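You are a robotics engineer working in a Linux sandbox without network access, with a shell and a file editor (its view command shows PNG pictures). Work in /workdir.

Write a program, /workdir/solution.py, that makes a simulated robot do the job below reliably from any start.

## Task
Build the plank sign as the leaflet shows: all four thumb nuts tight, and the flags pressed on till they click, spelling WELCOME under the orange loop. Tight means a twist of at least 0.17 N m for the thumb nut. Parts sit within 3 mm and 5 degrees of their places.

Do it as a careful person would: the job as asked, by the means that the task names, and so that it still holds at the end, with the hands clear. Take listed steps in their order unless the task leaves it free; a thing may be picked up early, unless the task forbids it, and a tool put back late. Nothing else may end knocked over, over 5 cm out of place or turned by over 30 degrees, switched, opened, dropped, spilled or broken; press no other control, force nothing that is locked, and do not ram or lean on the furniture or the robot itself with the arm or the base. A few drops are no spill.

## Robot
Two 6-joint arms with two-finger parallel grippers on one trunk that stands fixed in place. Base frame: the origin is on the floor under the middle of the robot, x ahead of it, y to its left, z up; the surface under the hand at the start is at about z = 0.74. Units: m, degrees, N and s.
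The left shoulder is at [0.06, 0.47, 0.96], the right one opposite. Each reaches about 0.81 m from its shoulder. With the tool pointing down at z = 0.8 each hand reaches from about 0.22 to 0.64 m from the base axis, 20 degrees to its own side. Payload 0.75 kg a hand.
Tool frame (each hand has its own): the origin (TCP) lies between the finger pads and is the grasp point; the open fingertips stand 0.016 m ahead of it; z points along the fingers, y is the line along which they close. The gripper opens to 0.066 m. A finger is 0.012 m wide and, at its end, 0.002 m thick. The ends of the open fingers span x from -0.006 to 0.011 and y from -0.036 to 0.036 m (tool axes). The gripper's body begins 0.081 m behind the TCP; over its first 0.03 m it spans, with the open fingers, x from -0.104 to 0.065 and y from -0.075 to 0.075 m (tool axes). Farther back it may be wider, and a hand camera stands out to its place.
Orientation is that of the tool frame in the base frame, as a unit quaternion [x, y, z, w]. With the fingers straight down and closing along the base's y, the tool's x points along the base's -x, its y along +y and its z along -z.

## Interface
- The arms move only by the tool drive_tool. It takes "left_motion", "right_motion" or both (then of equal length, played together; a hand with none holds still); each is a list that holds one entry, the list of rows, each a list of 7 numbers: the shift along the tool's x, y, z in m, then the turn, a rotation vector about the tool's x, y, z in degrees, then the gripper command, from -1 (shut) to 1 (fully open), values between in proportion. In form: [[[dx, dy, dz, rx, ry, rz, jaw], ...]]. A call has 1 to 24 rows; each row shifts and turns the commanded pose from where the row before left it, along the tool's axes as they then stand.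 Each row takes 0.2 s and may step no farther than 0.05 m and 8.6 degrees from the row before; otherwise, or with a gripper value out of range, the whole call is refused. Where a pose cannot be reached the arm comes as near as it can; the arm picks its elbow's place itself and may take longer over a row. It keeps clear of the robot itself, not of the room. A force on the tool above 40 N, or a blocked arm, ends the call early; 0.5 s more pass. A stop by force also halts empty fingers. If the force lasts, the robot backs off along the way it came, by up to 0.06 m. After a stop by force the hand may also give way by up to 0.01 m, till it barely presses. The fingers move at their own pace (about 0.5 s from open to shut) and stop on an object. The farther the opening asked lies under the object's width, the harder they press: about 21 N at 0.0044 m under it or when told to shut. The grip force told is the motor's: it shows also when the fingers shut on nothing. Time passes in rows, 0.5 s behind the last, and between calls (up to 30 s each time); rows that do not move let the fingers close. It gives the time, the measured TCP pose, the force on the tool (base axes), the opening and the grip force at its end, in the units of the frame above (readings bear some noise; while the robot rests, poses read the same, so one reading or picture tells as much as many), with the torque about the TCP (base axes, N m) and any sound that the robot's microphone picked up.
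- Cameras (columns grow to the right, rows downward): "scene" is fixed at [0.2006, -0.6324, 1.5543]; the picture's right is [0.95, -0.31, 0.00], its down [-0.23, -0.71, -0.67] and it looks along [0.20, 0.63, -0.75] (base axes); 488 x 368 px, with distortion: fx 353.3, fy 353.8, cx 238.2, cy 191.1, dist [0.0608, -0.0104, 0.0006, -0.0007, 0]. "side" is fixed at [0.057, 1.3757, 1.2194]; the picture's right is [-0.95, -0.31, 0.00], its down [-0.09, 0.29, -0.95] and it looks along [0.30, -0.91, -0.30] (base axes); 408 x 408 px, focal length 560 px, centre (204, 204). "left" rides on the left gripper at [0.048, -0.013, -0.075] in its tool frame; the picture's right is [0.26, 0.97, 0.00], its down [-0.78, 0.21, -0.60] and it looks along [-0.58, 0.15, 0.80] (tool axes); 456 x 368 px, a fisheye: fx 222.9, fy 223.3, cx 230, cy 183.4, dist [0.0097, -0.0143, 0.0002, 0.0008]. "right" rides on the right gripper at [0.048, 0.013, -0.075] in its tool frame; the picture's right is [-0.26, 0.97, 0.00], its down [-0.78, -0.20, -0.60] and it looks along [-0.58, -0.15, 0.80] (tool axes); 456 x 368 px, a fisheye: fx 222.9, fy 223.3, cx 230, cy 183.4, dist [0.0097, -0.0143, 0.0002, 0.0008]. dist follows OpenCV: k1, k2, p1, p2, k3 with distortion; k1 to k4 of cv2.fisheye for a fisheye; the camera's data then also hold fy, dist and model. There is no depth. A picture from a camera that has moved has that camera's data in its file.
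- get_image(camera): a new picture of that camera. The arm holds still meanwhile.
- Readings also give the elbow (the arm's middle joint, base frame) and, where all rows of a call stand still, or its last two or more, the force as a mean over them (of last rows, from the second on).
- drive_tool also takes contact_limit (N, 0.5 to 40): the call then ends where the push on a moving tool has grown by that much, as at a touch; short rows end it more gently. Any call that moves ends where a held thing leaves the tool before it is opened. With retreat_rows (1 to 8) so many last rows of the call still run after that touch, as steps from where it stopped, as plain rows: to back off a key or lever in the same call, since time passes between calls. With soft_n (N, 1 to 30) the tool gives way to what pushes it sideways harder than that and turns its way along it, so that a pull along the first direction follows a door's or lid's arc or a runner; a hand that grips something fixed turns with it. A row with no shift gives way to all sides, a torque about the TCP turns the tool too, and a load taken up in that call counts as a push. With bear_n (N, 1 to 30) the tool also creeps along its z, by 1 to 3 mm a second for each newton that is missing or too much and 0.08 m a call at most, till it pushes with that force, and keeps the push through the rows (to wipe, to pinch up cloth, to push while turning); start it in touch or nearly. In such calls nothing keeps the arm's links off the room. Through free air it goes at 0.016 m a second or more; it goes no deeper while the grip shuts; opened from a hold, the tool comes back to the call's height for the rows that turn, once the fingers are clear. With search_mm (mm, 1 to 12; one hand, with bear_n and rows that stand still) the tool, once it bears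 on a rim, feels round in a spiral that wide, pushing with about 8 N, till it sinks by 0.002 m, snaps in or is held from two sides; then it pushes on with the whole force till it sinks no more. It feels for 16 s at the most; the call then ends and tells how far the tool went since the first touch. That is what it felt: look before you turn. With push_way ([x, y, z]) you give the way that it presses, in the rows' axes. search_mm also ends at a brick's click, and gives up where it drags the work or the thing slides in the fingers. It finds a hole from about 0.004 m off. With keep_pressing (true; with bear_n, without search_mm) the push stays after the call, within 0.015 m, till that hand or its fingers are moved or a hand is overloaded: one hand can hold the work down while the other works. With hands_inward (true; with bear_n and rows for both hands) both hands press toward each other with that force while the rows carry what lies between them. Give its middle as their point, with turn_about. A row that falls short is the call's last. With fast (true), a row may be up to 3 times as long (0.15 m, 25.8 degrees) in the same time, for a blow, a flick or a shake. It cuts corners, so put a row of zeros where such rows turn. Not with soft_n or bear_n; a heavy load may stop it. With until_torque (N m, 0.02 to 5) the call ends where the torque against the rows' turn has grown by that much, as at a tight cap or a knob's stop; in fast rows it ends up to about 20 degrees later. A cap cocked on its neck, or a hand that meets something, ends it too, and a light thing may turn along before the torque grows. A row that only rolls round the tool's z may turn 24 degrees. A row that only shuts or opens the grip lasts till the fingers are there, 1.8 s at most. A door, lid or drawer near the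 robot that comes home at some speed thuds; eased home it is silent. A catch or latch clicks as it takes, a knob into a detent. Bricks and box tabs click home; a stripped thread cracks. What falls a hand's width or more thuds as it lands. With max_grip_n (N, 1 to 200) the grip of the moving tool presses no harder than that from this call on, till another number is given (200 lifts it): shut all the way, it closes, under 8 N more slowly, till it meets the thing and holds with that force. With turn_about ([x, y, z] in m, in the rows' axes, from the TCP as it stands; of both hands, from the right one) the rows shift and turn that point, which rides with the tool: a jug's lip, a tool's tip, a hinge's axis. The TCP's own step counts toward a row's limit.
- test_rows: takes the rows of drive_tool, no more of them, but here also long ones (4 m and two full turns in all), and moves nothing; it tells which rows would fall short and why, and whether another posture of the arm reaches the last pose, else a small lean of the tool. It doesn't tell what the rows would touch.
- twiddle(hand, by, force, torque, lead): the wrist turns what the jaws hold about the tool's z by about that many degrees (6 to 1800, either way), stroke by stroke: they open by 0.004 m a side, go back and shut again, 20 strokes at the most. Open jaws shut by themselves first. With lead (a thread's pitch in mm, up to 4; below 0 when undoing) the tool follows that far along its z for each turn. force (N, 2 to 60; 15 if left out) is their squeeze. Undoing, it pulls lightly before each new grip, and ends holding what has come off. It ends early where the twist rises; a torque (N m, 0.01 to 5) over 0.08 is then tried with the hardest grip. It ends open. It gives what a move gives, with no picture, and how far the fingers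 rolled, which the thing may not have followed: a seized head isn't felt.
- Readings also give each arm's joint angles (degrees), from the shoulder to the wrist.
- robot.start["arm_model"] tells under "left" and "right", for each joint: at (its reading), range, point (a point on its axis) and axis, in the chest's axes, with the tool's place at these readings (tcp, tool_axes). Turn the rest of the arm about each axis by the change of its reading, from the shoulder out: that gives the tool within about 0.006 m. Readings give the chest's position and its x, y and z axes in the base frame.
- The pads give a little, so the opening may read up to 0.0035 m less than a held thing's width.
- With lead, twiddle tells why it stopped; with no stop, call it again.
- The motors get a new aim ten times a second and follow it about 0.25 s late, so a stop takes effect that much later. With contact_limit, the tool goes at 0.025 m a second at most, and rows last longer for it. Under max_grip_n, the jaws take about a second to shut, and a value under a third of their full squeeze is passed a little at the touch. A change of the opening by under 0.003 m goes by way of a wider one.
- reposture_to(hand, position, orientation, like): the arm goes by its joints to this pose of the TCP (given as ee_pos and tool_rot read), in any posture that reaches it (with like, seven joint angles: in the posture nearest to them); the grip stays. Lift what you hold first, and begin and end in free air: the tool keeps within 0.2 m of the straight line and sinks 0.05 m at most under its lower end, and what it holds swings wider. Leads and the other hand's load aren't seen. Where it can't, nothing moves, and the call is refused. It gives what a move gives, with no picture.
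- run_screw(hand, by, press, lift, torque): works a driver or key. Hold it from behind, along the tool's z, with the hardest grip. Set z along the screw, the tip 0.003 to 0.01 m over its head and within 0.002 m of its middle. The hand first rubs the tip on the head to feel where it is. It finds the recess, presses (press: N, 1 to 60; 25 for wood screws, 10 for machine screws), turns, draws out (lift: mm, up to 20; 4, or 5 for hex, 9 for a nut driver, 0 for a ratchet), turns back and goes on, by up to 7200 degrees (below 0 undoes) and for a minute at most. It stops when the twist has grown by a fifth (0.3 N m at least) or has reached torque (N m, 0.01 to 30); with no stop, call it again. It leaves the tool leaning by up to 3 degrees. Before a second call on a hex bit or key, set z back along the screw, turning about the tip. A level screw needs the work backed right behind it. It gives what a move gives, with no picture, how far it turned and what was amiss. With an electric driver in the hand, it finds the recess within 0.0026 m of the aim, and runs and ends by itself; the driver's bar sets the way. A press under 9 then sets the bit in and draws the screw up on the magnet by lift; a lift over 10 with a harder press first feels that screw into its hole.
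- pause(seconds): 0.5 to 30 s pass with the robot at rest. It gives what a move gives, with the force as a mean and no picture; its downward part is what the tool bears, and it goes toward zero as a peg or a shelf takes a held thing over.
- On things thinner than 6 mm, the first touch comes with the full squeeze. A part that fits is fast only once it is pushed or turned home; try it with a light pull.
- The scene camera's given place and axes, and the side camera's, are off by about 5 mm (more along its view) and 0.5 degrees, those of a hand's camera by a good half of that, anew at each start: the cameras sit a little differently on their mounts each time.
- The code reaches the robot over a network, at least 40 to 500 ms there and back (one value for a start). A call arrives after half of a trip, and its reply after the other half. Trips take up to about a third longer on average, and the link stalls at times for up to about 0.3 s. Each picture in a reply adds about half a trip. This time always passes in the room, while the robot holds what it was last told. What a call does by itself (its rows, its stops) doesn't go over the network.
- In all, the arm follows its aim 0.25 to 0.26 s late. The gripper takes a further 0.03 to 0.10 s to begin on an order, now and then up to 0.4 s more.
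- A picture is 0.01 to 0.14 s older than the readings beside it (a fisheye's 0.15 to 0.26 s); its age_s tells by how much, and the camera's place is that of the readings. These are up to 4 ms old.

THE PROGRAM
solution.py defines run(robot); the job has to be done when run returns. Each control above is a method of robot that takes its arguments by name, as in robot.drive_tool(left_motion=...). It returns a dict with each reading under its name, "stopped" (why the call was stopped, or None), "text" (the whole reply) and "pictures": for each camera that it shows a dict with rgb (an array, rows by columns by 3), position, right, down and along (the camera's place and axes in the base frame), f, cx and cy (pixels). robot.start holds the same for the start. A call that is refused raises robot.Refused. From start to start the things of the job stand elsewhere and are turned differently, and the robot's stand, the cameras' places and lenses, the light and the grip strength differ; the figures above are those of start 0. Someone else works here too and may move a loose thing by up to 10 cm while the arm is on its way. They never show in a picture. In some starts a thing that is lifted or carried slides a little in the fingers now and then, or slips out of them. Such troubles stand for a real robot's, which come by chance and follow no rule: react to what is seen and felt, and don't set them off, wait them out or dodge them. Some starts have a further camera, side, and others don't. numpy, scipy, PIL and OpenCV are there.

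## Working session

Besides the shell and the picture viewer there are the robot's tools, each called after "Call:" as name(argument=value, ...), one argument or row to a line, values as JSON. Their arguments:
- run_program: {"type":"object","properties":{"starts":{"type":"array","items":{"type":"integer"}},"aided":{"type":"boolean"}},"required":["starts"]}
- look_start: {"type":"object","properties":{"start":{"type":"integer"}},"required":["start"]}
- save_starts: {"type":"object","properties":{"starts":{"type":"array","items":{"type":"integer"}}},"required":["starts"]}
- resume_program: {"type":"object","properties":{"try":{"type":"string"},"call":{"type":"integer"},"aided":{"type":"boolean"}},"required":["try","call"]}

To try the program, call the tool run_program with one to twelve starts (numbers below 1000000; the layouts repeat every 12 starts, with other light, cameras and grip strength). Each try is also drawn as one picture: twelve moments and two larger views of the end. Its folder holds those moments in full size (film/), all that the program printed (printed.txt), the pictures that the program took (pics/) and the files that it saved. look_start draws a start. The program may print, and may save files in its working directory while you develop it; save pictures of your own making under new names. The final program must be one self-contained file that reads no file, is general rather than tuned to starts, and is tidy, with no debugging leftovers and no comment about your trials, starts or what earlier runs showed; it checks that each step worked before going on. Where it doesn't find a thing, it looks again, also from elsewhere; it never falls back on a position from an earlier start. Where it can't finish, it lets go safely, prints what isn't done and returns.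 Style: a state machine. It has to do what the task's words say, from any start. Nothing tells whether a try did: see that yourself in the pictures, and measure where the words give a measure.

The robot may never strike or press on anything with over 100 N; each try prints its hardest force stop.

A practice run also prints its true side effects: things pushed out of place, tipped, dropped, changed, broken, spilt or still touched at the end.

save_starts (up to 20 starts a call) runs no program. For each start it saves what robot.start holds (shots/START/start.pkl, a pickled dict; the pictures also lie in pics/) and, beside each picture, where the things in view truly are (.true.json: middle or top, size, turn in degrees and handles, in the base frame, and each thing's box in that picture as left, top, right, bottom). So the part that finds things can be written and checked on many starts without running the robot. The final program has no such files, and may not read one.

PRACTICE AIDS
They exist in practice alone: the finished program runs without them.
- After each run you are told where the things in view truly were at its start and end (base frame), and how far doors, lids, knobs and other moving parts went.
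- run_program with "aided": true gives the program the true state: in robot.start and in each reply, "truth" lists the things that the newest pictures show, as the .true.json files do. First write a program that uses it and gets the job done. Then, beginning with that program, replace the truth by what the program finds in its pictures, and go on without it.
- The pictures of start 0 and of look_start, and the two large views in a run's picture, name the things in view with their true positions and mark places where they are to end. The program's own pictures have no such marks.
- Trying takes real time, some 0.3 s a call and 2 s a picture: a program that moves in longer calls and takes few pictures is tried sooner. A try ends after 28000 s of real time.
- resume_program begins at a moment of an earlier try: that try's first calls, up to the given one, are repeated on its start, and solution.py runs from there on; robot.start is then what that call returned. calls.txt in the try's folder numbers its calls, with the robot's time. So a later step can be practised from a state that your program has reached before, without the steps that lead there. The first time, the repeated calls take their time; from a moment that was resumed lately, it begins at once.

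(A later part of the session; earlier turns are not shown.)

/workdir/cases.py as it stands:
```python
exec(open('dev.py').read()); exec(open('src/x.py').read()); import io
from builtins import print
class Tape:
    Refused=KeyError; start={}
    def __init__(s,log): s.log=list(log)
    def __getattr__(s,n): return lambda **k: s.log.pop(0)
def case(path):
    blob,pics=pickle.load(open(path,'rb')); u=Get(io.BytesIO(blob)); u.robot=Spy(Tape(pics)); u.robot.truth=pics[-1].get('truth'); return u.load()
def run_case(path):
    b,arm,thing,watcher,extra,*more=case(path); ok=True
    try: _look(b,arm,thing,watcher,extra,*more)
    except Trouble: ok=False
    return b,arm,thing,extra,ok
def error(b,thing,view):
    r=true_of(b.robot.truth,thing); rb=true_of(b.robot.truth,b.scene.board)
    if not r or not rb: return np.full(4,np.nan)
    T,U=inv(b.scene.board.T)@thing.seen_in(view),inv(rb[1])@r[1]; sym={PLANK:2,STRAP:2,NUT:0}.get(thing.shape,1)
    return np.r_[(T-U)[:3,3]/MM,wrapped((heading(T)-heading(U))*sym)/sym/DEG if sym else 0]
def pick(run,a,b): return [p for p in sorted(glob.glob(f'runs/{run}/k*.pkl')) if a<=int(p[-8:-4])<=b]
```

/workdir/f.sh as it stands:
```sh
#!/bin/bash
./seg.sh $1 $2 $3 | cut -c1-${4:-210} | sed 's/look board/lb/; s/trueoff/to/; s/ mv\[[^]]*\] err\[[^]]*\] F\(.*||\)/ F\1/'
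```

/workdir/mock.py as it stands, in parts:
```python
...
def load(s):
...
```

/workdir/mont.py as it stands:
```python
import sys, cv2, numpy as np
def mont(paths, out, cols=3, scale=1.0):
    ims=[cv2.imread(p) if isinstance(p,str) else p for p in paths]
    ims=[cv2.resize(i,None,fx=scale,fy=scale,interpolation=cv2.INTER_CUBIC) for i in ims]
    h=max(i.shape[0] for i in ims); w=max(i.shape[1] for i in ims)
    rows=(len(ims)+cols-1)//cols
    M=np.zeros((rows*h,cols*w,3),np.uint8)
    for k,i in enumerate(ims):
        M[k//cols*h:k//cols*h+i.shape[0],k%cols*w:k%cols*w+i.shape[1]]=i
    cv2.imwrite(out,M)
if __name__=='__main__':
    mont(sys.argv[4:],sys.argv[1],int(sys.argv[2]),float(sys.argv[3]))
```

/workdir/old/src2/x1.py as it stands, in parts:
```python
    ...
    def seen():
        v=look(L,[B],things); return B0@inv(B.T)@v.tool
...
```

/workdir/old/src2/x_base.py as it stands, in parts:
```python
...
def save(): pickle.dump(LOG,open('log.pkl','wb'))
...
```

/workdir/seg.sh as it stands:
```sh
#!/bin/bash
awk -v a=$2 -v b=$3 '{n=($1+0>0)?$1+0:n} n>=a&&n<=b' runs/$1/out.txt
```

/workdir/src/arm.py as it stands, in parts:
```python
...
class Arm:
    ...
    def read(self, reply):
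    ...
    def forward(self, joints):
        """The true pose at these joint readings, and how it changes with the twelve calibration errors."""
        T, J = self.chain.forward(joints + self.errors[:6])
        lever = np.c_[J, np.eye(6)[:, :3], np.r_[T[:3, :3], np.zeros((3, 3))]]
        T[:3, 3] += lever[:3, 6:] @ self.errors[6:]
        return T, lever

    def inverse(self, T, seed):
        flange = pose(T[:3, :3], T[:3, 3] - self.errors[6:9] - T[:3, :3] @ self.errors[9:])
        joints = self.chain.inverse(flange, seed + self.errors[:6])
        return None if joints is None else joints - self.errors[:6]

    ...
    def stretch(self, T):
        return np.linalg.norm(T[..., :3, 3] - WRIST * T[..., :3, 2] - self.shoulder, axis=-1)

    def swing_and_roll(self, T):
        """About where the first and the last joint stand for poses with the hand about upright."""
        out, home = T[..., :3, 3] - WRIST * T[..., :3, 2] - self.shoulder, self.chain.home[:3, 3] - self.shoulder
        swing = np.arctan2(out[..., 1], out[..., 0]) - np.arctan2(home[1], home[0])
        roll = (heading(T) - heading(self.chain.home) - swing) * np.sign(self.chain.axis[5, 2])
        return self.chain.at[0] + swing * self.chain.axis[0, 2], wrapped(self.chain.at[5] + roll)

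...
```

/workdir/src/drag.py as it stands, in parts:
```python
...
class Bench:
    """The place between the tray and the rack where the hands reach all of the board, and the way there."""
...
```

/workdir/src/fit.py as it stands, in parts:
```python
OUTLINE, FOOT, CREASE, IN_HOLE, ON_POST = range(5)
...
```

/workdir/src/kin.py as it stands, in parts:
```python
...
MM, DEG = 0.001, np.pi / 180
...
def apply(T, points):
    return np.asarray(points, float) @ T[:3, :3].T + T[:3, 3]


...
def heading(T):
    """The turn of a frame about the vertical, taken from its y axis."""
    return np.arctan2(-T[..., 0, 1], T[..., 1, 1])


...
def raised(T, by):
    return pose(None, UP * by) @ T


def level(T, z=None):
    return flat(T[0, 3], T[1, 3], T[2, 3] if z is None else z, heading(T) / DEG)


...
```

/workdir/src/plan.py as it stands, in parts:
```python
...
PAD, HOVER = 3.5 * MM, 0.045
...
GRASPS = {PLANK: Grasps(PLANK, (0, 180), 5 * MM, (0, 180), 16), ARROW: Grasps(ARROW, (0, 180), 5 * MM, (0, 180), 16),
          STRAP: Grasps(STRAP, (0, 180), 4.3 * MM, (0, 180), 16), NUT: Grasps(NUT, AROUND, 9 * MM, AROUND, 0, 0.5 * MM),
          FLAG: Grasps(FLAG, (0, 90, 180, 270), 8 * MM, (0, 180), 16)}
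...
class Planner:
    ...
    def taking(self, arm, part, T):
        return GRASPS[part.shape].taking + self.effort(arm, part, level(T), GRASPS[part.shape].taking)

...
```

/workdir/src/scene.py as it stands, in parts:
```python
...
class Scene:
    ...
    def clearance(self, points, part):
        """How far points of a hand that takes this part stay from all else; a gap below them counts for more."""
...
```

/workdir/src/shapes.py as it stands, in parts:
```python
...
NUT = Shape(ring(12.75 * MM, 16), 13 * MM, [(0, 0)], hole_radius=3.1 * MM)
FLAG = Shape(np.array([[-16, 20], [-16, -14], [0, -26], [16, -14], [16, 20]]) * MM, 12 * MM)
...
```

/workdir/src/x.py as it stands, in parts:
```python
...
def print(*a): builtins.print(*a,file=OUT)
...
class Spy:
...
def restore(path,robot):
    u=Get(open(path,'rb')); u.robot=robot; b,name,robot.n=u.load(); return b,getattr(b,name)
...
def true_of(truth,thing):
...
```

```bash
cd /workdir; cat src/find.py src/cam.py; grep -n "^def \|^class \|^[A-Z_, ]* = " src/kin.py src/calib.py
```

```text
from scipy.optimize import linear_sum_assignment

WHOLE_TABLE = (0.19, -0.66), (0.78, 0.76)
OVAL = ring(1.0, 16) * [8.5, 12] + [0, 2.5]
STROKES = {'W': [(-10, 14), (-5, -9), (0, 8), (5, -9), (10, 14)], 'L': [(-7, 14), (-7, -9), (8, -9)],
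           'E': [(8, 14), (-7, 14), (-7, 2.5), (6, 2.5), (-7, 2.5), (-7, -9), (8, -9)],
           'C': OVAL[2:15], 'O': np.r_[OVAL, OVAL[:1]], 'M': [(-9, -9), (-9, 14), (0, -3), (9, 14), (9, -9)]}
TINTS = {'purple plank': (0.14, 0.94), 'black plank': (-0.17, 0.33), 'green plank': (-0.47, -0.42),
         'strap': (0.38, -0.31), 'tray': (-0.2, 0.35), 'board': (0.06, -0.06),
         'W': (0.41, -0.4), 'E': (-0.13, 0.16), 'L': (0.21, 0.99), 'C': (-0.47, -0.52), 'O': (0, -0.64), 'M': (0.42, 0.64)}


def mean_over(weights):
    return weights / weights.sum()


def gap_to_line(points, line):
    line = np.asarray(line, float)
    a, along = line[:-1], np.diff(line, axis=0)
    offset = points[..., None, :2] - a
    share = np.clip((offset * along).sum(-1) / (along ** 2).sum(-1), 0, 1)
    return np.linalg.norm(offset - share[..., None] * along, axis=-1).min(-1)


def table_tint(views):
    grid = Grid((0.27, -0.5), (0.65, 0.6), 5 * MM)
    flats = [grid.flatten(view, TABLE) for view in views]
    return np.median([np.median(tint(image[detail > 0.1]), axis=0) for image, detail in flats], axis=0)


class Mosaic:
    """What several pictures show at a given height over the table: tint against the table's, dark spots and edges."""

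    grid = Grid(*WHOLE_TABLE, 1.6 * MM)

    def __init__(self, views, height):
        self.height = np.broadcast_to(height, self.grid.size)
        layers, total = 0, 1e-9
        for view in views:
            image, detail = self.grid.flatten(view, height)
            image = cv2.GaussianBlur(image, (0, 0), 0.6)
            a, b = (cv2.Sobel(np.sqrt(image + 10), -1, *order, scale=1 / 8) for order in ((0, 1), (1, 0)))
            strength = (a * a + b * b).sum(2) + 0.05
            light = np.log(image.mean(2) + 10)
            dark = cv2.GaussianBlur(light, (0, 0), 3) - light
            share = cv2.erode(detail, np.ones((3, 3))) ** 2
            layers = layers + share[..., None] * np.dstack([
                tint(image) - view.arm.wood, dark, (a * a - b * b).sum(2) / strength, 2 * (a * b).sum(2) / strength])
            total = total + share
        layers = (layers / total[..., None]).astype(np.float32)
        self.tint, self.dark, self.edges = layers[..., :2], layers[..., 2], (layers[..., 3], layers[..., 4])
        self.seen = total > 1e-4

    def like(self, name):
        own = np.array(TINTS[name])
        spread = 0.1 + 0.2 * np.linalg.norm(own)
        return (np.exp(-0.5 * ((self.tint - own) ** 2).sum(2) / spread ** 2) * self.seen).astype(np.float32)

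    def scan(self, shape, span, marks, allowed, count):
        """The best places for a shape. marks gives, for points in its frame, pairs of a layer and its weights."""
        cell = self.grid.cell
        half = int((shape.radius + 10 * MM) / cell)
        around = lift(np.moveaxis(np.indices((2 * half + 1,) * 2) - half, 0, -1) * cell)
        step = min(7 * MM / shape.radius, 8 * DEG)
        blur = np.hypot(1.3 * MM, np.linalg.norm(around, axis=2) * step / 3)
        yaws, scores = np.arange(0, span * DEG, step), []
        for yaw in yaws:
            local = around @ rotation(UP * yaw)
            gaps = local[..., :2] @ shape.normals.T - shape.offsets
            rim = mean_over(np.exp(-0.5 * (gaps.max(2) / blur) ** 2) / blur)
            way = 2 * (np.arctan2(*shape.normals.T[::-1])[gaps.argmax(2)] + yaw)
            terms = [*zip(self.edges, (rim * np.cos(way), rim * np.sin(way))), *marks(local, gaps.max(2))]
            scores.append(sum(cv2.filter2D(layer, -1, weights.astype(np.float32), borderType=cv2.BORDER_CONSTANT)
                              for layer, weights in terms))
        best, found = np.where(allowed, np.max(scores, axis=0), -1), []
        for _ in range(count):
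            at = np.unravel_index(best.argmax(), best.shape)
            T = flat(*self.grid.places[at], self.height[at], yaws[np.argmax([score[at] for score in scores])] / DEG)
            found.append((float(best[at]), T))
            best[shape.distance(apply(inv(T), lift(self.grid.places))) < 12 * MM] = -1
        return found

    def painted(self, name, shape, allowed, count=1):
        like = self.like(name)

        def marks(local, gap):
            return [(like, mean_over(gap < -2 * MM) - 0.7 * mean_over((gap > 3 * MM) & (gap < 9 * MM)))]

        return self.scan(shape, 360 if shape is ARROW else 180, marks, allowed, count)

    def boards(self, allowed):
        wood, red = self.like('board'), np.clip(self.tint[..., 0], -0.1, 0.3)

        def marks(local, gap):
            off = gap_to_line(local, LOOP[1:-1])
            return [(wood, 0.5 * mean_over(gap < 0)),
                    (red, 3 * (mean_over(off < 2.5 * MM) - mean_over((off > 5 * MM) & (off < 10 * MM) & (gap > 0))))]

        return self.scan(BOARD, 360, marks, allowed, 1)

    def slide(self, T, parts):
        """The board's pose after the shift along its length with which the colours of its parts agree best."""
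        shifts = np.arange(-0.05, 0.05, 1 * MM)[:, None, None] * T[:3, 0]
        score = 0
        for part in parts:
            face = Grid(part.shape.outline.min(0), part.shape.outline.max(0), 2.5 * MM).places.reshape(-1, 2)
            score += self.grid.lookup(self.like(part.name), apply(T @ part.local, lift(face)) + shifts).mean(1)
        return pose(None, shifts[cv2.GaussianBlur(score, (0, 0), 2).argmax(), 0]) @ T

    def nuts(self, allowed, count):
        def marks(local, gap):
            radius = np.linalg.norm(local, axis=2)
            return [(np.minimum(self.dark, 0.15), 2 * (mean_over(radius < 2.5 * MM) - mean_over(np.abs(gap + 6 * MM) < 2 * MM)))]

        return self.scan(NUT, 1, marks, allowed, count)

    def flags(self, letters, allowed):
        """One place for each of these letters, by outline, colour and strokes."""
        places = self.scan(FLAG, 360, lambda local, gap: [], allowed, len(letters) + 8)
        face = Grid((-13 * MM, -16 * MM), (13 * MM, 18 * MM), 1 * MM).places
        merits = []
        for letter in letters:
            ink = np.exp(-0.5 * (gap_to_line(face / MM, STROKES[letter]) / 1.8) ** 2) * (-1 if letter == 'L' else 1)
            like, row = self.like(letter), []
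            for outline, T in places:
                spots = apply(T, lift(face))
                writing = max(np.corrcoef(ink.ravel(), self.grid.lookup(self.dark, spots + nudge).ravel() + 1e-9 * ink.ravel())[0, 1]
                              for nudge in lift(np.r_[ring(1.5 * MM, 6), [[0, 0]]]))
                row.append(outline + 0.7 * writing + 0.5 * np.percentile(self.grid.lookup(like, spots), 70))
            merits.append(row)
        return [(merits[row][column], places[column][1]) for row, column in zip(*linear_sum_assignment(merits, True))]
import cv2

LENS_FIELD = 1.02
FINGER_HULLS = [np.array(hull) * MM for hull in (
    [(9.5, 0, 15), (-2, 0, 15), (9.5, 2, 15), (-2, 2, 15), (20.5, 5.6, -40), (20, 23.5, -40), (-20, 6.7, -57),
     (-20, 25, -57)],
    [(x, y, z) for y in (6, 27) for x, z in ((19, -38), (26, -44), (27.5, -52), (21, -62), (21, -70), (-22, -70),
                                             (-22, -55))])]


class View:
    """One picture with its lens; points are given in the camera's own frame."""

    def __init__(self, picture, arm=None):
        axes = np.array([picture['right'], picture['down'], picture['along']], float).T
        self.T = pose(Rot.from_matrix(axes).as_matrix(), picture['position'])
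        self.f = np.array([picture['f'], picture.get('fy', picture['f'])])
        self.c = np.array([picture['cx'], picture['cy']])
        self.dist = np.array(picture.get('dist', np.zeros(5)), float)
        self.fisheye = picture.get('model') == 'fisheye'
        self.rgb = np.asarray(picture['rgb'], np.float32)
        self.arm, self.tool, self.mount = arm, self.T, np.eye(4)
        self.clear = np.zeros(self.rgb.shape[:2], np.float32)
        self.clear[3:-3, 3:-3] = 1
        self.reckoned, self.lever = self.T, np.eye(6)
        self.spread = np.array([0.02 * MM] * 3 + [0.01 * DEG] * 3)
        if arm is not None:
            self.joints, self.width = arm.exact_joints(self.T @ inv(arm.nominal_mount), arm.joints), arm.width
            self.reckon()
            self.mask_fingers(arm.width)
        self.correct(np.zeros(6))
        light = np.sqrt(self.rgb + 10)
        rough = np.linalg.norm(light - cv2.blur(light, (5, 5)), axis=2)
        self.grain = 0.03 + 0.7 * float(np.median(rough[self.clear > 0]))

    def reckon(self):
        self.mount = self.arm.mount
        self.reckoned, self.lever = self.arm.forward(self.joints)
        self.correct(np.zeros(6))

    def correct(self, twist):
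        self.tool = shifted(self.reckoned, twist)
        self.T = self.tool @ self.mount

    def mask_fingers(self, width):
        rows, columns = np.indices(self.clear.shape)
        self.clear[np.hypot(columns - self.c[0], rows - self.c[1]) > LENS_FIELD * self.f[0]] = 0
        for side in (-1, 1):
            for hull in FINGER_HULLS:
                corners = apply(inv(self.mount), (hull + [0, width / 2, 0]) * [1, side, 1])
                share = np.linspace(0, 1, 7)[:, None, None, None]
                lines = self.project((corners[:, None] * share + corners * (1 - share)).reshape(-1, 3))
                outline = cv2.convexHull(np.round(lines).astype(np.int32))
                cv2.fillConvexPoly(self.clear, outline, 0)
                cv2.polylines(self.clear, [outline], True, 0, 9)

    def project(self, X):
        r = np.hypot(X[..., 0], X[..., 1]) + 1e-12
        k = self.dist
        if self.fisheye:
            t = np.arctan2(r, X[..., 2])
            q = t * t
            s = t * (1 + q * (k[0] + q * (k[1] + q * (k[2] + q * k[3])))) / r
        else:
            s = 1 / np.maximum(X[..., 2], 1e-3)
            q = np.minimum((r * s) ** 2, 3.0)
            s = s * (1 + q * (k[0] + q * k[1]))
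        return self.c + self.f * X[..., :2] * s[..., None]

    def rays(self, pixels):
        m = (np.asarray(pixels, float) - self.c) / self.f
        d = np.linalg.norm(m, axis=-1) + 1e-12
        k, t = self.dist, d.copy()
        for _ in range(8):
            q = t * t
            t = d / (1 + q * (k[0] + q * (k[1] + (q * (k[2] + q * k[3]) if self.fisheye else 0))))
        t = t if self.fisheye else np.arctan(t)
        return np.concatenate([m * (np.sin(t) / d)[..., None], np.cos(t)[..., None]], -1)


def sample(image, pixels, how=cv2.INTER_LINEAR):
    pixels = np.asarray(pixels, np.float32)
    grid = pixels.reshape(-1, pixels.shape[-2], 2) if pixels.ndim > 2 else pixels[:, None]
    out = cv2.remap(image, grid, None, how, borderMode=cv2.BORDER_CONSTANT)
    return out.reshape(pixels.shape[:-1] + image.shape[2:])
src/kin.py:4:MM, DEG = 0.001, np.pi / 180
src/kin.py:5:UNITS = np.array([MM] * 3 + [DEG] * 3)
src/kin.py:6:UP = np.array([0.0, 0.0, 1.0])
src/kin.py:9:def unit(v):
src/kin.py:13:def rotation(vector):
src/kin.py:17:def rotvec(matrix):
src/kin.py:21:def pose(R=None, p=(0, 0, 0)):
src/kin.py:22:    T = np.eye(4)
src/kin.py:29:def inv(T):
src/kin.py:33:def apply(T, points):
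src/kin.py:37:def flat(x, y, z, yaw=0.0):
src/kin.py:41:def wrapped(angle):
src/kin.py:45:def heading(T):
src/kin.py:50:def shifted(T, twist):
src/kin.py:54:def difference(T, base):
src/kin.py:58:def lift(xy, z=0.0):
src/kin.py:63:def raised(T, by):
src/kin.py:67:def level(T, z=None):
src/kin.py:71:def down(p, yaw=0.0, pitch=0.0, roll=0.0):
src/kin.py:72:    R = Rot.from_euler('ZYX', [yaw, -pitch, roll], degrees=True).as_matrix()
src/kin.py:76:class Chain:
src/kin.py:93:            T = T @ pose(R, point - R @ point)
src/kin.py:94:        T = T @ self.home
src/calib.py:1:CALIBRATION = np.r_[[3 * DEG] * 6, [3 * MM] * 3, [1 * MM] * 3]
src/calib.py:2:WANDER = np.array([0.7 * MM] * 3 + [0.15 * DEG] * 3)
src/calib.py:5:class Grid:
src/calib.py:21:        X = apply(inv(view.T), lift(self.places, height))
src/calib.py:28:def on_plane(T, rays, height):
src/calib.py:35:def common_spots(views, reach):
src/calib.py:63:def align_pictures(arms, views):
src/calib.py:88:            J = np.stack([misses(scaled + 0.01 * e, pairs, doubt) - miss for e in np.eye(len(scaled))], -1) / 0.01
```

```bash
cd /workdir; sed -n 30,75p src/kin.py; cat > w28.py <<'E'
exec(open('cases.py').read())
for n in (145,147,200,306):
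    b,arm,thing,extra,ok=run_case(f'runs/031_start17/k{n:04d}.pkl')
    T=thing.T; print(n,'slope along',np.degrees(np.arcsin(T[2,0])).round(1),'across',np.degrees(np.arcsin(T[2,1])).round(1),T[:3,3]/MM,[ (t['centre'],t['tilt'],t['yaw'],t['foot_top_z']) for t in b.robot.truth if 'purple p' in t['name']])
E
python3 w28.py
```

```text
    return pose(T[:3, :3].T, -T[:3, :3].T @ T[:3, 3])


def apply(T, points):
    return np.asarray(points, float) @ T[:3, :3].T + T[:3, 3]


def flat(x, y, z, yaw=0.0):
    return pose(rotation(UP * np.radians(yaw)), (x, y, z))


def wrapped(angle):
    return (angle + np.pi) % (2 * np.pi) - np.pi


def heading(T):
    """The turn of a frame about the vertical, taken from its y axis."""
    return np.arctan2(-T[..., 0, 1], T[..., 1, 1])


def shifted(T, twist):
    return pose(rotation(twist[3:]) @ T[:3, :3], T[:3, 3] + twist[:3])


def difference(T, base):
    return np.r_[T[:3, 3] - base[:3, 3], rotvec(T[:3, :3] @ base[:3, :3].T)]


def lift(xy, z=0.0):
    xy = np.asarray(xy, float)
    return np.concatenate([xy, np.broadcast_to(z, xy.shape[:-1])[..., None]], -1)


def raised(T, by):
    return pose(None, UP * by) @ T


def level(T, z=None):
    return flat(T[0, 3], T[1, 3], T[2, 3] if z is None else z, heading(T) / DEG)


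def down(p, yaw=0.0, pitch=0.0, roll=0.0):
    R = Rot.from_euler('ZYX', [yaw, -pitch, roll], degrees=True).as_matrix()
    return pose(R @ np.diag([-1.0, 1.0, -1.0]), p)


145 slope along 2.5 across -25.9 [375.7 166.7 777. ] [([0.382, 0.162, 0.772], 26, 64.0, [0.753, 0.791])]
147 slope along 2.6 across -25.9 [375.4 165.3 776.2] [([0.382, 0.162, 0.772], 26, 64.0, [0.753, 0.791])]
200 slope along 2.4 across -27.5 [372.8 166.  776.1] [([0.379, 0.163, 0.772], 28, 62.0, [0.753, 0.792])]
306 slope along 2.8 across -29.2 [365.5 169.3 775.7] [([0.372, 0.166, 0.772], 30, 57.0, [0.751, 0.793])]
```

```bash
cd /workdir; cat > w29.py <<'E'
import pickle,glob,sys
def truths(run,n,key):
    f=glob.glob(f'runs/{run}/l{n:04d}_survey.pkl')[0]; seen={}
    for l in pickle.load(open(f,'rb')):
        for t in l['reply'].get('truth') or []:
            if key in t['name']: seen[(t['name'],tuple(t['centre']))]=(t['tilt'],t['yaw'])
    print(run,n,seen)
a=sys.argv[1:]
for i in range(0,len(a),3): truths(a[i],int(a[i+1]),a[i+2])
E
python3 w29.py 031_start22 538 nut 031_start23 477 nut 031_start23 590 nut 031_start23 873 nut 031_start15 230 'green p' 031_start15 288 'green p' 031_start22 1078 'purple l'; ./f.sh 031_start23 518 584 170 | head -40;  ./f.sh 031_start23 44 47 170; ./f.sh 031_start23 867 871 170; ./f.sh 031_start22 1072 1076 170
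```

```text
031_start22 538 {('thumb nut', (0.297, 0.174, 0.773)): (0, -86.0), ('thumb nut', (0.301, -0.024, 0.768)): (0, -64.0), ('thumb nut', (0.393, -0.322, 0.75)): (0, -35.0), ('thumb nut', (0.452, -0.32, 0.75)): (0, -29.0)}
031_start23 477 {('thumb nut', (0.267, -0.393, 0.746)): (0, 24.0), ('thumb nut', (0.37, -0.161, 0.775)): (19, 14.0), ('thumb nut', (0.57, -0.211, 0.75)): (0, 57.0), ('thumb nut', (0.612, -0.157, 0.746)): (0, 137.0)}
031_start23 590 {('thumb nut', (0.267, -0.393, 0.746)): (0, 24.0), ('thumb nut', (0.372, -0.161, 0.777)): (44, 31.0), ('thumb nut', (0.57, -0.211, 0.75)): (0, 57.0), ('thumb nut', (0.612, -0.157, 0.746)): (0, 137.0)}
031_start23 873 {('thumb nut', (0.293, -0.168, 0.773)): (0, -123.0), ('thumb nut', (0.335, -0.177, 0.774)): (3, 10.0), ('thumb nut', (0.377, -0.171, 0.773)): (0, -139.0), ('thumb nut', (0.612, -0.157, 0.746)): (0, 137.0)}
031_start15 230 {('green plank', (0.339, 0.095, 0.773)): (22, 91.0)}
031_start15 288 {('green plank', (0.326, 0.135, 0.765)): (166, -172.0)}
031_start22 1078 {('purple letter flag', (0.647, -0.005, 0.746)): (0, 134.0)}
518 t=1010 CHOOSE
518 t=1010 FETCH nut right tilt 0 open 16 cost 3.4 from [360.4 -160.3 781.3] to [375.6 -161.9 779.4] mount
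  520 look nut m1.00/24 mv[1.3 0.4 -1.3 -0.0] err[-8.3 1.1 -1.5 0.0] F[-6.6 -5.8 2.4]
  522 look nut m0.93/24 mv[0.4 0.3 0.5 0.0] err[-7.9 1.3 -1.0 0.0] F[0.6 0.7 4.1]
      shut 22.0 of 25.5 F[8.6 9.5 -0.2]
526 t=1045 PRESENT
  530 lb m0.87/22 mv[0.6 0.3 -1.4 0.1] err[-7.8 1.0 -1.9 0.7] F[-6.1 7.9 2.6]
  537 lb m0.83/13 F[-3.8 -2.9 1.9] || nut m0.44/12 err[-0.8 -1.7 -2.0 0.0] to[-0.0 3.5 33.5 0.0] tilt 21
      gaps [-0.8 1.8 31.5] [-0.8 1.8 31.5] hand [0.3 -0.5 0.4 -0.0 0.0 -0.0] w22.0
537 t=1069 THREAD
  539 lb m0.78/16 F[0.8 0.0 3.9] || nut m0.33/12 err[-1.0 -2.1 -2.4 0.0] to[2.0 1.5 18.5 0.0] tilt 20
      gaps [1.0 -0.6 16.1] [1.0 -0.6 16.1] hand [-0.1 -0.7 0.5 -0.1 0.0 -0.0] w22.0
  547 lb m0.83/16 F[-6.7 -5.5 0.1] || nut m0.59/12 err[-1.1 -0.8 -2.3 0.0] to[2.0 0.5 16.5 0.0] tilt 20
      gaps [0.9 -0.3 14.2] [0.9 -0.3 14.2] hand [-1.2 -0.2 0.2 -0.1 0.1 0.0] w22.0
      wiggle 16 left 0.8 F[-1.2 -2.3 6.4]
  564 lb m0.86/15 F[-1.2 -2.3 6.4] || nut m0.70/12 err[-1.0 -1.4 -3.0 0.0] to[2.0 -4.5 7.5 0.0] tilt 27
      gaps [1.0 -5.9 4.5] [1.0 -5.9 4.5] hand [-0.5 -0.1 -1.6 -0.1 0.0 -0.0] w22.0
  566 lb m0.83/16 F[9.1 7.8 -7.0] || nut m0.38/13 err[-1.9 -0.5 -2.1 0.0] to[1.0 0.5 19.5 0.0] tilt 28
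      gaps [-0.9 -0.0 17.4] [-0.9 -0.0 17.4] hand [-2.0 0.5 -1.7 -0.1 -0.0 -0.0] w22.0
  574 lb m0.78/16 F[0.1 1.0 -6.4] || nut m0.59/12 err[-0.9 -1.6 -2.2 0.0] to[3.0 -0.5 15.5 0.0] tilt 28
      gaps [2.1 -2.1 13.3] [2.1 -2.1 13.3] hand [-1.6 -0.3 -1.7 -0.1 0.0 -0.0] w22.0
  578 lb m0.78/16 F[9.7 8.9 -4.8] || nut m0.59/12 err[-1.0 -1.0 -1.8 0.0] to[3.0 -0.5 15.5 0.0] tilt 28
      gaps [2.0 -1.5 13.7] [2.0 -1.5 13.7] hand [-1.5 -0.3 -1.8 -0.0 0.0 -0.0] w22.0
  580 lb m0.78/16 F[9.2 9.3 -6.2] || nut m0.34/13 err[-1.0 -0.4 -2.0 0.0] to[2.0 0.5 16.5 0.0] tilt 28
      gaps [1.0 0.1 14.5] [1.0 0.1 14.5] hand [-2.4 -0.1 -1.8 -0.1 0.0 -0.0] w22.0
thread: the nut does not go on
582 t=1186 RECOVER
44 t=71 CHOOSE
44 t=71 MAKE_WAY
44 t=71 FETCH C right tilt 0 open 16 cost 4.3 from [332.0 -84.3 751.5] to [457.2 -163.2 752.0] relay
  46 look C m0.00/44 mv[1.0 0.2 0.4 -2.4] err[48.7 -34.8 -0.0 -7.0] F[1.1 0.8 4.3]
fetch: the C is not where it was
46 t=105 RECOVER
  867 lb m0.00/0 F[-2.6 -3.5 1.8] || nut m0.93/20 err[-1.3 0.5 0.5 0.0] to[1.2 -0.5 -0.5 0.0] tilt 0
done: nut
867 t=1869 CHOOSE
867 t=1869 FETCH nut left tilt 16 open 16 cost 5.7 from [217.6 600.7 753.1] to [257.2 196.4 753.0] relay
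  870 look nut m0.36/24 mv[-0.5 2.8 -1.0 0.0]  F[-0.4 -1.2 3.2]
fetch: the nut is not where it was
870 t=1879 RECOVER
  1072 lb m1.00/2 F[8.2 -11.5 -3.4] || E m1.00/55 
done: E
1072 t=2280 CHOOSE
1072 t=2280 FETCH L right tilt 37 open 16 cost 9.2 from [628.2 -80.7 751.8] to [360.2 30.5 774.3] relay
  1075 look L m0.15/53 mv[-8.9 -10.9 -0.3 1.4]  F[-12.0 -7.3 3.8]
fetch: the L is not where it was
1075 t=2290 RECOVER
```

```bash
cd /workdir; cat dev.py; sed -n 76,107p src/kin.py; cat > w30.py <<'E'
exec(open('cases.py').read())
for path in ('runs/031_start18/c1367_choose.pkl','runs/031_start22/c1119_choose.pkl'):
    b,_=restore(path,Spy(Tape([])))
    print(b.todo[0][0],[(t.name,(t.T[:3,3]/MM).round(),round(heading(t.T)/DEG)) for t in [b.scene.board]+b.scene.loose], Bench(b.scene,b.arms).astray, Bench(b.scene,b.arms).goal)
    part=[p for p in b.scene.loose if p.name==b.todo[0][0]][0]
    for arm in b.arms:
        g=GRASPS[FLAG]; tools=level(part.T)@g.T; far=arm.stretch(raised(tools,HOVER)); k=far.argmin()
        print(arm.side,far.min(),arm.stretch(tools)[k],b.planner.taking(arm,part,part.T).min(), b.scene.clearance(apply(level(part.T),g.points[k]),part).min())
c=b.arms[0].chain; print(c.point, np.degrees(c.range), np.degrees(c.at), c.home[:3,3])
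E
python3 w30.py
```

```text
import pickle,sys,glob,time,os
for f in os.environ.get('SRC','kin shapes cam fit arm calib find scene plan drag job').split():
    if os.path.exists(f'/workdir/src/{f}.py'): exec(compile(open(f'/workdir/src/{f}.py').read(),f'src/{f}.py','exec'))
from mont import mont
np.set_printoptions(precision=2,suppress=True,linewidth=200)
SC=np.array([MM]*3+[DEG]*3)
def draw(v,scale=2,gam=.8):
    im=np.ascontiguousarray(((v.rgb.clip(0,255)[:,:,::-1]/255)**gam*255*(0.55+0.45*v.clear[...,None])).astype(np.uint8)); im=cv2.resize(im,None,fx=scale,fy=scale,interpolation=cv2.INTER_CUBIC)
    for g in getattr(v,'groups',[]):
        u=v.project(apply(inv(v.T)@g.thing.seen_in(v),g.P))
        for p,h in zip((u+.5)*scale-.5,g.hit): cv2.circle(im,(int(p[0]*16),int(p[1]*16)),12,(255,255,0) if h else (0,0,255),-1,cv2.LINE_AA,4)
    return im
def true_poses(truth):
    out=[]
    for t in truth:
        n=t['name']; x,y,z=t['centre']; yaw=t['yaw']; top=t['foot_top_z'][1]
        if 'board' in n: T=flat(x,y,.754,yaw)@pose(None,(0,-.0205,0)); s=BOARD
        elif 'black' in n: T=flat(x,y,z if t['tilt'] else top-.0075,yaw)@pose(None,(-.0085,0,0)); s=ARROW
        elif 'plank' in n: T=flat(x,y,top,yaw); s=PLANK
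        elif 'strap' in n: T=flat(x,y,top,yaw+90); s=STRAP
        elif 'nut' in n: T=flat(x,y,top,yaw); s=NUT
        else: T=flat(x,y,top,yaw)@pose(None,(0,.003,0)); s=FLAG
        out.append((n,s,T))
    return out
class Replay:
        s.log=pickle.load(open(path,'rb')); s.start=s.log[0]['start']
    def views(s,arms):
        for i,l in enumerate(s.log[1:]):
            if l['kind']=='get_image':
                h=l['args']['camera']
                if h in arms:
                    v=View(l['reply']['pictures'][h],arms[h]); v.truth=l['reply'].get('truth'); v.index=i; yield v
            elif 'reply' in l and 'left_ee_pos' in l['reply']:
                for a in arms.values(): a.read(l['reply'])
def survey_of(folder,n=20):
    rp=Replay(folder+'/log.pkl'); arms={h:Arm(rp,h) for h in('left','right')}; views=[]
    for v in rp.views(arms):
        views.append(v)
        if len(views)==n: break
    for a in arms.values(): a.mount=pose(None,mount_shift([v for v in views if v.arm is a]))@a.nominal_mount
    for v in views: v.reckon()
    truth={}
    for tr in [rp.start.get('truth')]+[v.truth for v in views]:
        for t in tr or []: truth[t['name'],tuple(t['centre'])]=t
    return list(arms.values()),views,true_poses(truth.values())
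class Chain:
    """Forward and inverse kinematics of one arm, from the robot's own model."""

    def __init__(self, model, chest):
        used = [i for i, (low, high) in enumerate(model['range']) if high > low]
        self.used = used
        self.at = np.radians(np.array(model['at'])[used])
        self.range = np.radians(np.array(model['range'])[used])
        self.point = np.array(model['point'])[used] + chest
        self.axis = np.array([unit(model['axis'][i]) for i in used])
        self.home = pose(Rot.from_matrix(np.array(model['tool_axes']).T).as_matrix(), np.array(model['tcp']) + chest)

    def forward(self, q):
        T, points, axes = np.eye(4), [], []
        for R, point, axis in zip(rotation(self.axis * (q - self.at)[:, None]), self.point, self.axis):
            points.append(apply(T, point))
            axes.append(T[:3, :3] @ axis)
            T = T @ pose(R, point - R @ point)
        T = T @ self.home
        axes = np.array(axes)
        return T, np.vstack([np.cross(axes, T[:3, 3] - np.array(points)).T, axes.T])

    def inverse(self, T, q):
        q = q.copy()
        for _ in range(40):
            now, J = self.forward(q)
            e = np.r_[T[:3, 3] - now[:3, 3], rotvec(T[:3, :3] @ now[:3, :3].T)]
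            if np.abs(e).max() < 1e-6:
                return q
            step = np.linalg.solve(J.T @ J + 1e-6 * np.eye(6), J.T @ e)
            q += step * min(1.0, 0.4 / np.abs(step).max())
        return None
O [('board', array([337.,  81., 752.]), -93), ('E', array([ 303., -226.,  756.]), 3), ('M', array([ 419., -395.,  752.]), -30), ('O', array([641., -83., 752.]), -22)] 0.03221309803730853 [0.4 0.1 1.6]
left 0.6593868081707416 0.6620201663589652 inf 0.01210999984583297
right 0.5741144663474516 0.5771370360198457 7.2463711536379805 0.009654233552874675
L [('board', array([318.,  31., 754.]), -91), ('C', array([ 305., -468.,  752.]), 9), ('O', array([ 344., -239.,  756.]), -41), ('E', array([ 646., -244.,  752.]), -21), ('M', array([ 405., -242.,  756.]), -144), ('L', array([645.,   2., 752.]), 135)] 0.020354201636934712 [0.3 0.  1.6]
left 0.5928260571106012 0.5957781511789575 inf 0.030687561239668204
right 0.5950525604468443 0.5979936631163079 inf 0.035385972342471206
[[0.1 0.5 0.9]
 [0.1 0.5 1. ]
 [0.1 0.4 1.2]
 [0.3 0.2 1.2]
 [0.3 0.1 1.3]
 [0.3 0.1 1.1]] [[-175.  175.]
 [-104.   70.]
 [   2.  178.]
 [-175.  175.]
 [-105.  126.]
 [-175.  175.]] [52.  16.7 69.5  0.  94.7 51.7] [0.3 0.1 1.1]
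```

```bash
cd /workdir; cat > w30.py <<'E'
exec(open('cases.py').read())
np.set_printoptions(precision=3)
b,_=restore('runs/031_start18/c1367_choose.pkl',Spy(Tape([])))
part=[p for p in b.scene.loose if p.name==b.todo[0][0]][0]; arm=b.arms[1]; g=GRASPS[FLAG]
c=b.planner.taking(arm,part,part.T)
for k in np.argsort(c)[:4]:
    for h in (0,HOVER):
        T=raised(level(part.T),h)@g.T[k]; seed=arm.chain.at.copy(); seed[[0,5]]=arm.swing_and_roll(T); q=arm.inverse(T,seed)
        print(k,c[k],np.degrees(np.arccos(-T[2,2])),arm.stretch(T),None if q is None else np.degrees(q),np.degrees(seed))
print(arm.chain.point,arm.chain.home[:3,3], np.degrees(arm.errors[:6]))
for e in (60,40,30,25,20,15,10,5,2):
    q=arm.chain.at.copy(); q[2]=e*DEG; print(e,arm.stretch(arm.chain.forward(q)[0]))
E
python3 w30.py
```

```text
47 7.2463711536379805 48.0 0.5775746431234896 [ 25.615  68.668  45.031  49.396  38.395 -75.485] [ 24.696   8.57   81.5     0.03   90.76  -43.232]
47 7.2463711536379805 48.0 0.574241003850189 [ 25.615  63.253  46.979  46.359  40.617 -71.447] [ 24.696   8.57   81.5     0.03   90.76  -43.232]
59 8.74637115363798 48.0 0.5775746431234896 [ 25.615  68.668  45.031  49.396  38.395 -75.485] [ 24.696   8.57   81.5     0.03   90.76  -43.232]
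59 8.74637115363798 48.0 0.574241003850189 [ 25.615  63.253  46.979  46.359  40.617 -71.447] [ 24.696   8.57   81.5     0.03   90.76  -43.232]
71 13.231074202531726 48.0 0.5771370360198457 [ 25.615  68.142  45.299  49.157  38.555 -75.172] [ 24.696   8.57   81.5     0.03   90.76  -43.232]
71 13.231074202531726 48.0 0.5741144663474516 [ 25.615  62.823  47.044  46.061  40.859 -71.042] [ 24.696   8.57   81.5     0.03   90.76  -43.232]
0 inf 0.0 0.6971755544690577 None [33.245  8.57  81.5    0.03  90.76  55.318]
0 inf 0.0 0.6986255156332167 None [33.245  8.57  81.5    0.03  90.76  55.318]
[[ 0.06  -0.47   0.912]
 [ 0.06  -0.47   0.96 ]
 [ 0.126 -0.39   1.248]
 [ 0.253 -0.235  1.248]
 [ 0.316 -0.158  1.247]
 [ 0.315 -0.159  1.143]] [ 0.315 -0.16   1.048] [-0.685 -0.555  0.182  2.31   1.761 -0.569]
60 0.5518657747637855
40 0.5868760908028352
30 0.5977406159510208
25 0.6014709362919379
20 0.60405643564857
15 0.60549219092766
10 0.6057754682938534
5 0.604905728356897
2 0.6038310337513265
```

```bash
cd /workdir; ./f.sh 031_start16 838 850 170; echo; ./f.sh 031_start18 728 747 170; echo; ./f.sh 031_start19 780 793 170; echo;  ./f.sh 031_start20 120 132 210; echo; ./f.sh 031_start21 1210 1224 190
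```

```text
  840 lb m0.00/0 F[-5.1 -6.1 -0.7] || nut m1.00/17 err[2.0 -0.1 -0.6 0.0] to[-1.6 -0.5 0.5 0.0] tilt 0
      roll -163 lag -0.06 tq -0.01 w37.0 p[414.7 -97.2 790.3] F[5.2 6.8 -0.1]
      shut 22.2 of 25.5 F[11.9 12.3 -0.1]
      roll 163 lag 0.29 tq 0.26 w20.7 p[409.9 -94.8 787.2] F[-6.3 -4.1 0.2]
  849 lb m0.40/4 F[5.5 5.7 0.8] || nut m0.75/16 err[0.4 8.1 -4.1 0.0] to[-1.1 -0.5 -0.5 0.0] tilt 0
run_down: the nut is not on its stud
849 t=1939 RECOVER

  732 lb m0.86/54 F[-1.4 1.6 -1.2] || nut m0.95/19 err[-0.9 -0.8 -1.0 0.0] to[1.2 -1.0 1.5 0.0] tilt 0
      roll -163 lag -0.05 tq -0.04 w37.1 p[378.3 244.6 790.5] F[1.0 0.1 -1.4]
      shut 23.8 of 25.5 F[4.7 -3.6 -0.8]
      roll 163 lag 0.14 tq 0.1 w23.4 p[373.7 246.1 788.2] F[1.6 -0.3 -2.1]
  739 lb m0.85/52 F[-3.1 2.9 -1.1] || nut m0.95/19 err[-0.7 -0.9 -1.0 0.0] to[1.2 -1.0 0.5 0.0] tilt 0
      roll -163 lag -0.04 tq -0.1 w37.4 p[376.7 243.9 790.8] F[-3.1 2.9 1.0]
      shut 23.8 of 25.5 F[0.9 -1.0 0.0]
      roll 163 lag 0.24 tq 0.15 w21.2 p[374.7 245.9 787.6] F[-1.9 0.9 0.1]
  746 lb m0.91/54 F[-1.7 1.1 -1.2] || nut m0.39/19 err[-0.0 -1.4 -2.4 0.0] to[0.7 1.1 -0.5 0.0] tilt 0
run_down: the nut is not on its stud
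746 t=1712 RECOVER

  784 lb m0.82/8 F[-1.3 -2.4 -0.1] || nut m1.00/19 err[1.4 -0.9 0.3 0.0] to[-1.1 -0.0 3.5 0.0] tilt 0
      roll -163 lag -0.02 tq -0.07 w37.2 p[307.6 -44.2 787.9] F[3.3 5.1 -2.5]
      shut 23.4 of 25.5 F[7.6 12.9 0.1]
   >788  | stopped in row 17 (right hand): the torque grew by the amount asked; the commanded pose is now the m
      roll 163 lag 0.00 tq 0.03 w22.4 p[307.3 -42.5 789.8] F[1.7 2.9 1.0]
788 t=1675 TIGHTEN
  792 lb m0.94/13 F[0.5 0.0 0.2] || nut m0.35/18 err[0.9 3.8 2.1 0.0] to[-1.0 -0.5 2.5 0.0] tilt 0
tighten: the nut is not on its stud
792 t=1679 RECOVER

  120 lb m0.75/149 F[12.1 -16.4 -4.2] || purple m0.97/186 err[-0.5 1.5 -2.8 -0.1] to[-0.0 -1.5 34.0 0.0] tilt 3
      gaps [-0.5 0.3 34.6] [-0.6 -0.2 27.9] hand [-1.4 0.3 -1.0 0.6 1.1 -0.2] w39.9
      wiggle 9 left -0.0 F[-5.8 8.5 0.7]
  131 lb m0.72/155 F[-5.8 8.5 0.7] || purple m0.93/181 err[-0.4 0.8 -2.7 0.2] to[-0.2 0.5 15.0 0.0] tilt 2
thread: the board is not where it was
131 t=294 RECOVER

1210 t=2545 CHOOSE
1210 t=2545 FETCH M left tilt 0 open 16 cost 0.1 from [309.4 20.0 772.9] to [352.1 44.6 772.9] mount
  1213 look M m0.98/55 mv[-1.9 3.1 -0.3 0.7] err[2.6 2.8 -1.4 0.6] F[-6.9 14.2 1.6]
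  1216 look M m0.98/61 mv[0.4 -0.3 0.8 -0.1] err[3.0 2.5 -0.6 0.5] F[-7.3 13.0 1.9]
      shut 45.0 of 46.0 F[1.7 -3.1 0.3]
1220 t=2562 PRESENT
  1223 lb m1.00/2 F[0.8 -3.3 4.1] || M m0.06/47 err[5.2 0.6 1.5 0.2] to[-5.5 -2.0 39.0 -1.0] tilt 1
      gaps [-0.3 -1.4 40.5] [-0.3 -1.4 40.5] hand [0.5 0.6 -1.1 -0.4 4.8 0.7] w45.0
present: the M does not sit in the hand as it should
1223 t=2570 RECOVER
```

```bash
cd /workdir; python3 mont.py /tmp/a.png 2 0.7 runs/031_start16/o0849.jpg runs/031_start18/o0746.jpg runs/031_start19/o0792.jpg; python3 mont.py /tmp/b.png 1 0.7 runs/031_start20/o0131.jpg
```

```text
(no output)
```

View /tmp/a.png

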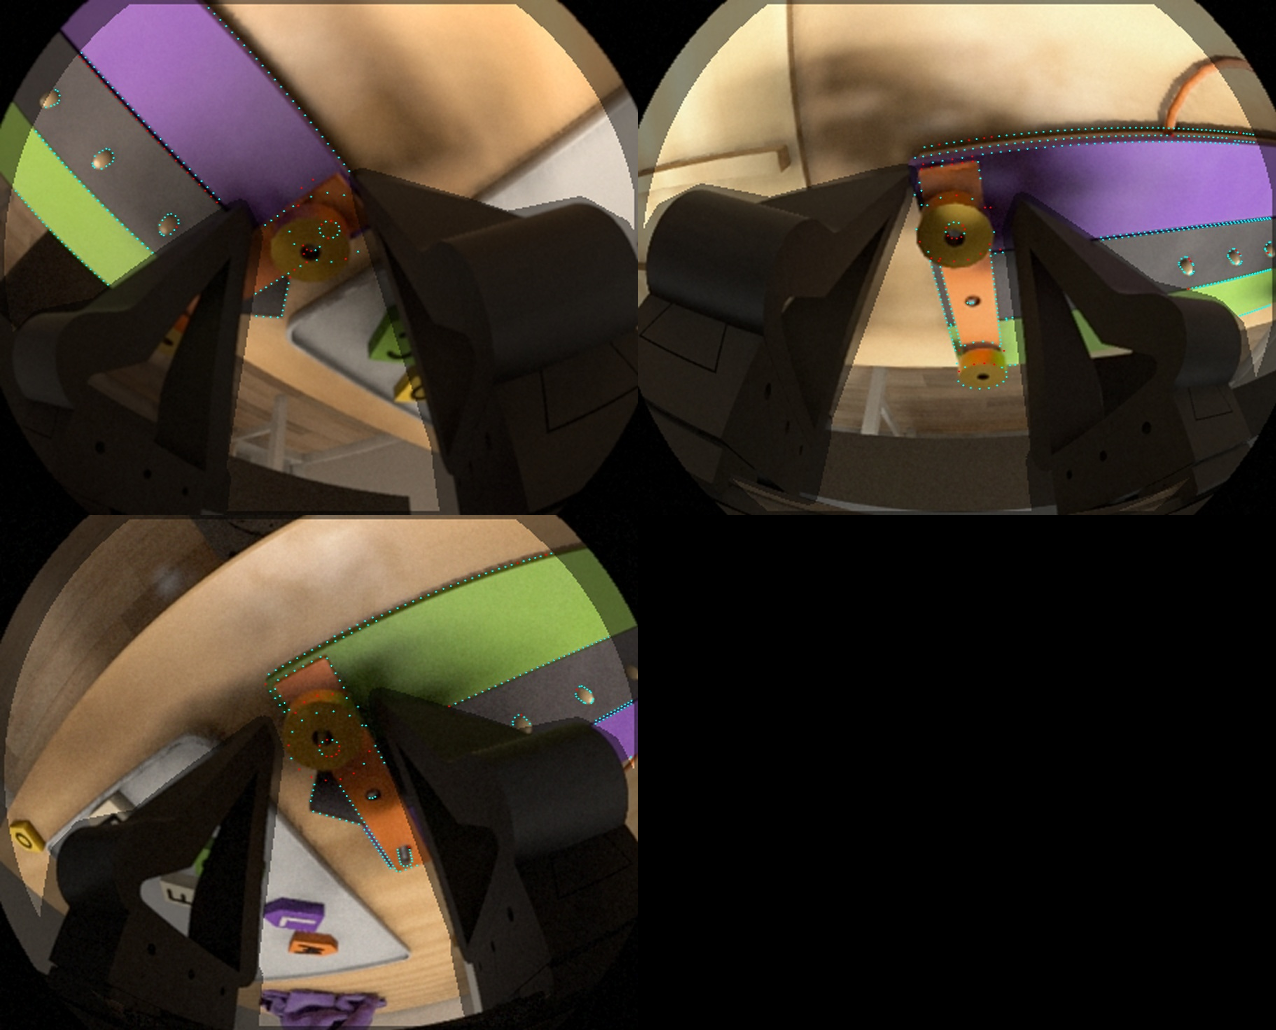

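View /tmp/b.png

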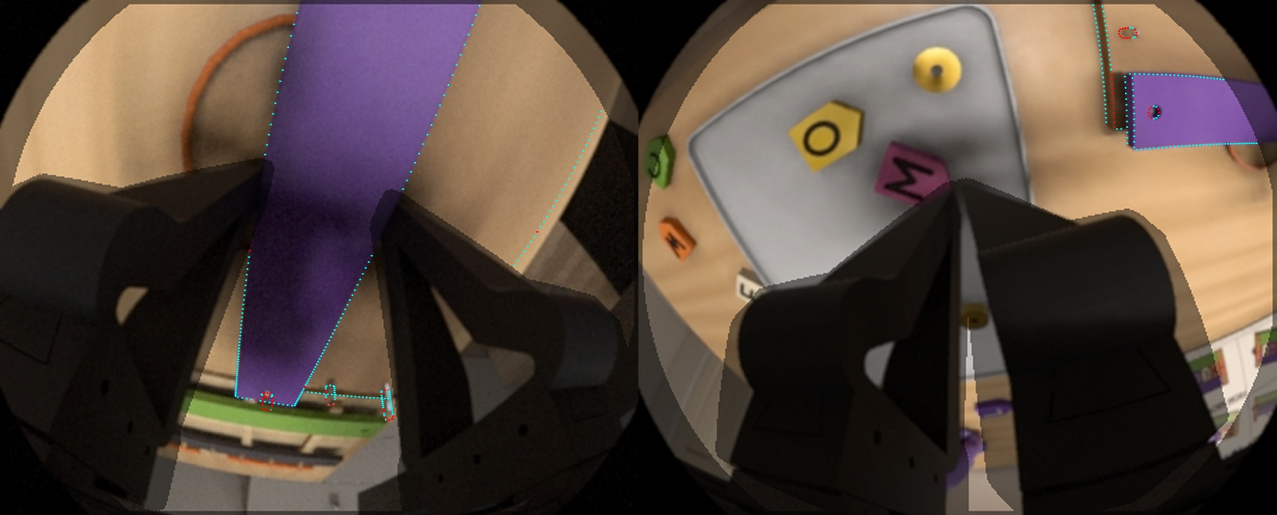

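```bash
cd /workdir; cat > w31.py <<'E'
exec(open('cases.py').read())
import re
mode=sys.argv[1]
_ep=edge_points
def edge_points(shape,eye,focal,holes=True):
    if shape is NUT and mode[0]=='w':
        h=shape.height; shape.height=float(mode[1:])*MM
        try: return _ep(shape,eye,focal,holes)
        finally: shape.height=h
    r=_ep(shape,eye,focal,holes)
    if shape is NUT and mode=='nofoot': k=r[3]!=FOOT; return tuple(a[k] for a in r)
    return r
rows=[]
for s in range(12,24):
    lines=open(f'runs/031_start{s}/out.txt').read().split('\n'); state=''
    ns=[]
    for l in lines:
        m=re.match(r'\d+ t=\d+ (\w+)',l)
        if m: state=m[1]
        m=re.match(r'  (\d+) look board.*\|\| nut',l)
        if m and state in('RUN_DOWN','TIGHTEN','START_NUT'): ns.append(int(m[1]))
    for n in ns[::2]+[k for k in ns if (s,k) in((16,849),(18,746),(19,792),(14,695))]:
        b,arm,thing,extra,ok=run_case(f'runs/031_start{s}/k{n:04d}.pkl'); nut=extra[0]
        r=true_of(b.robot.truth,nut); tz=r[1][2,3]-.754-.026 if r else np.nan
        off=(nut.local-b.seat)[:3,3]
        rows.append((s,n,nut.match,np.linalg.norm(off[:2])/MM,(off[2]-tz)/MM))
R=np.array(rows); np.save(f'/tmp/n_{mode}.npy',R)
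print(mode,len(R),'match<.6:',(R[:,2]<.6).sum(),'mean',R[:,2].mean().round(3),'xy pct',np.percentile(R[:,3],[50,90,98,100]).round(2),'z',np.nanpercentile(R[:,4],[0,2,16,50,84,98,100]).round(2))
print(R[(R[:,2]<.6)|(R[:,3]>2.5)])
E
export OMP_NUM_THREADS=1; (python3 w31.py w13; python3 w31.py w8) > /tmp/1.txt 2>&1 & (python3 w31.py w10; python3 w31.py nofoot) > /tmp/2.txt 2>&1; wait; cat /tmp/1.txt /tmp/2.txt
```

```text
w13 185 match<.6: 6 mean 0.94 xy pct [0.9 1.6 1.8 7.7] z [-5.5 -2.5 -1.2 -0.2  0.7  1.9  2.1]
[[ 14.  695.    0.4   1.8   1.8]
 [ 14.  822.    0.2   1.7  -5.5]
 [ 14.  695.    0.4   1.8   1.8]
 [ 16.  849.    0.8   7.7  -4.1]
 [ 18.  746.    0.4   0.7  -2.4]
 [ 18.  746.    0.4   0.7  -2.4]
 [ 19.  792.    0.4   3.4   2.1]]
w8 185 match<.6: 5 mean 0.953 xy pct [0.8 1.3 1.7 2.3] z [-6.7 -1.9 -0.8  0.2  0.9  1.6  2.4]
[[ 14.  695.    0.3   1.6   1.4]
 [ 14.  822.    0.2   2.3  -6.7]
 [ 14.  695.    0.3   1.6   1.4]
 [ 18.  746.    0.4   2.3   0.8]
 [ 18.  746.    0.4   2.3   0.8]]
w10 185 match<.6: 4 mean 0.956 xy pct [1.1 1.8 2.3 2.4] z [-5.9 -2.6 -1.5 -0.4  0.3  1.2  4.4]
[[ 14.  695.    0.3   2.4   1.2]
 [ 14.  822.    0.2   2.   -5.9]
 [ 14.  695.    0.3   2.4   1.2]
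 [ 19.  792.    0.6   2.3   4.4]]
nofoot 185 match<.6: 6 mean 0.942 xy pct [1.  1.6 2.2 3.1] z [-6.2 -2.3 -1.1 -0.1  0.6  1.3  2.4]
[[ 14.  695.    0.3   2.6   1.3]
 [ 14.  822.    0.2   1.8  -6.2]
 [ 14.  695.    0.3   2.6   1.3]
 [ 18.  746.    0.5   2.2   0.8]
 [ 18.  746.    0.5   2.2   0.8]
 [ 19.  792.    0.3   3.1   2.4]]
```

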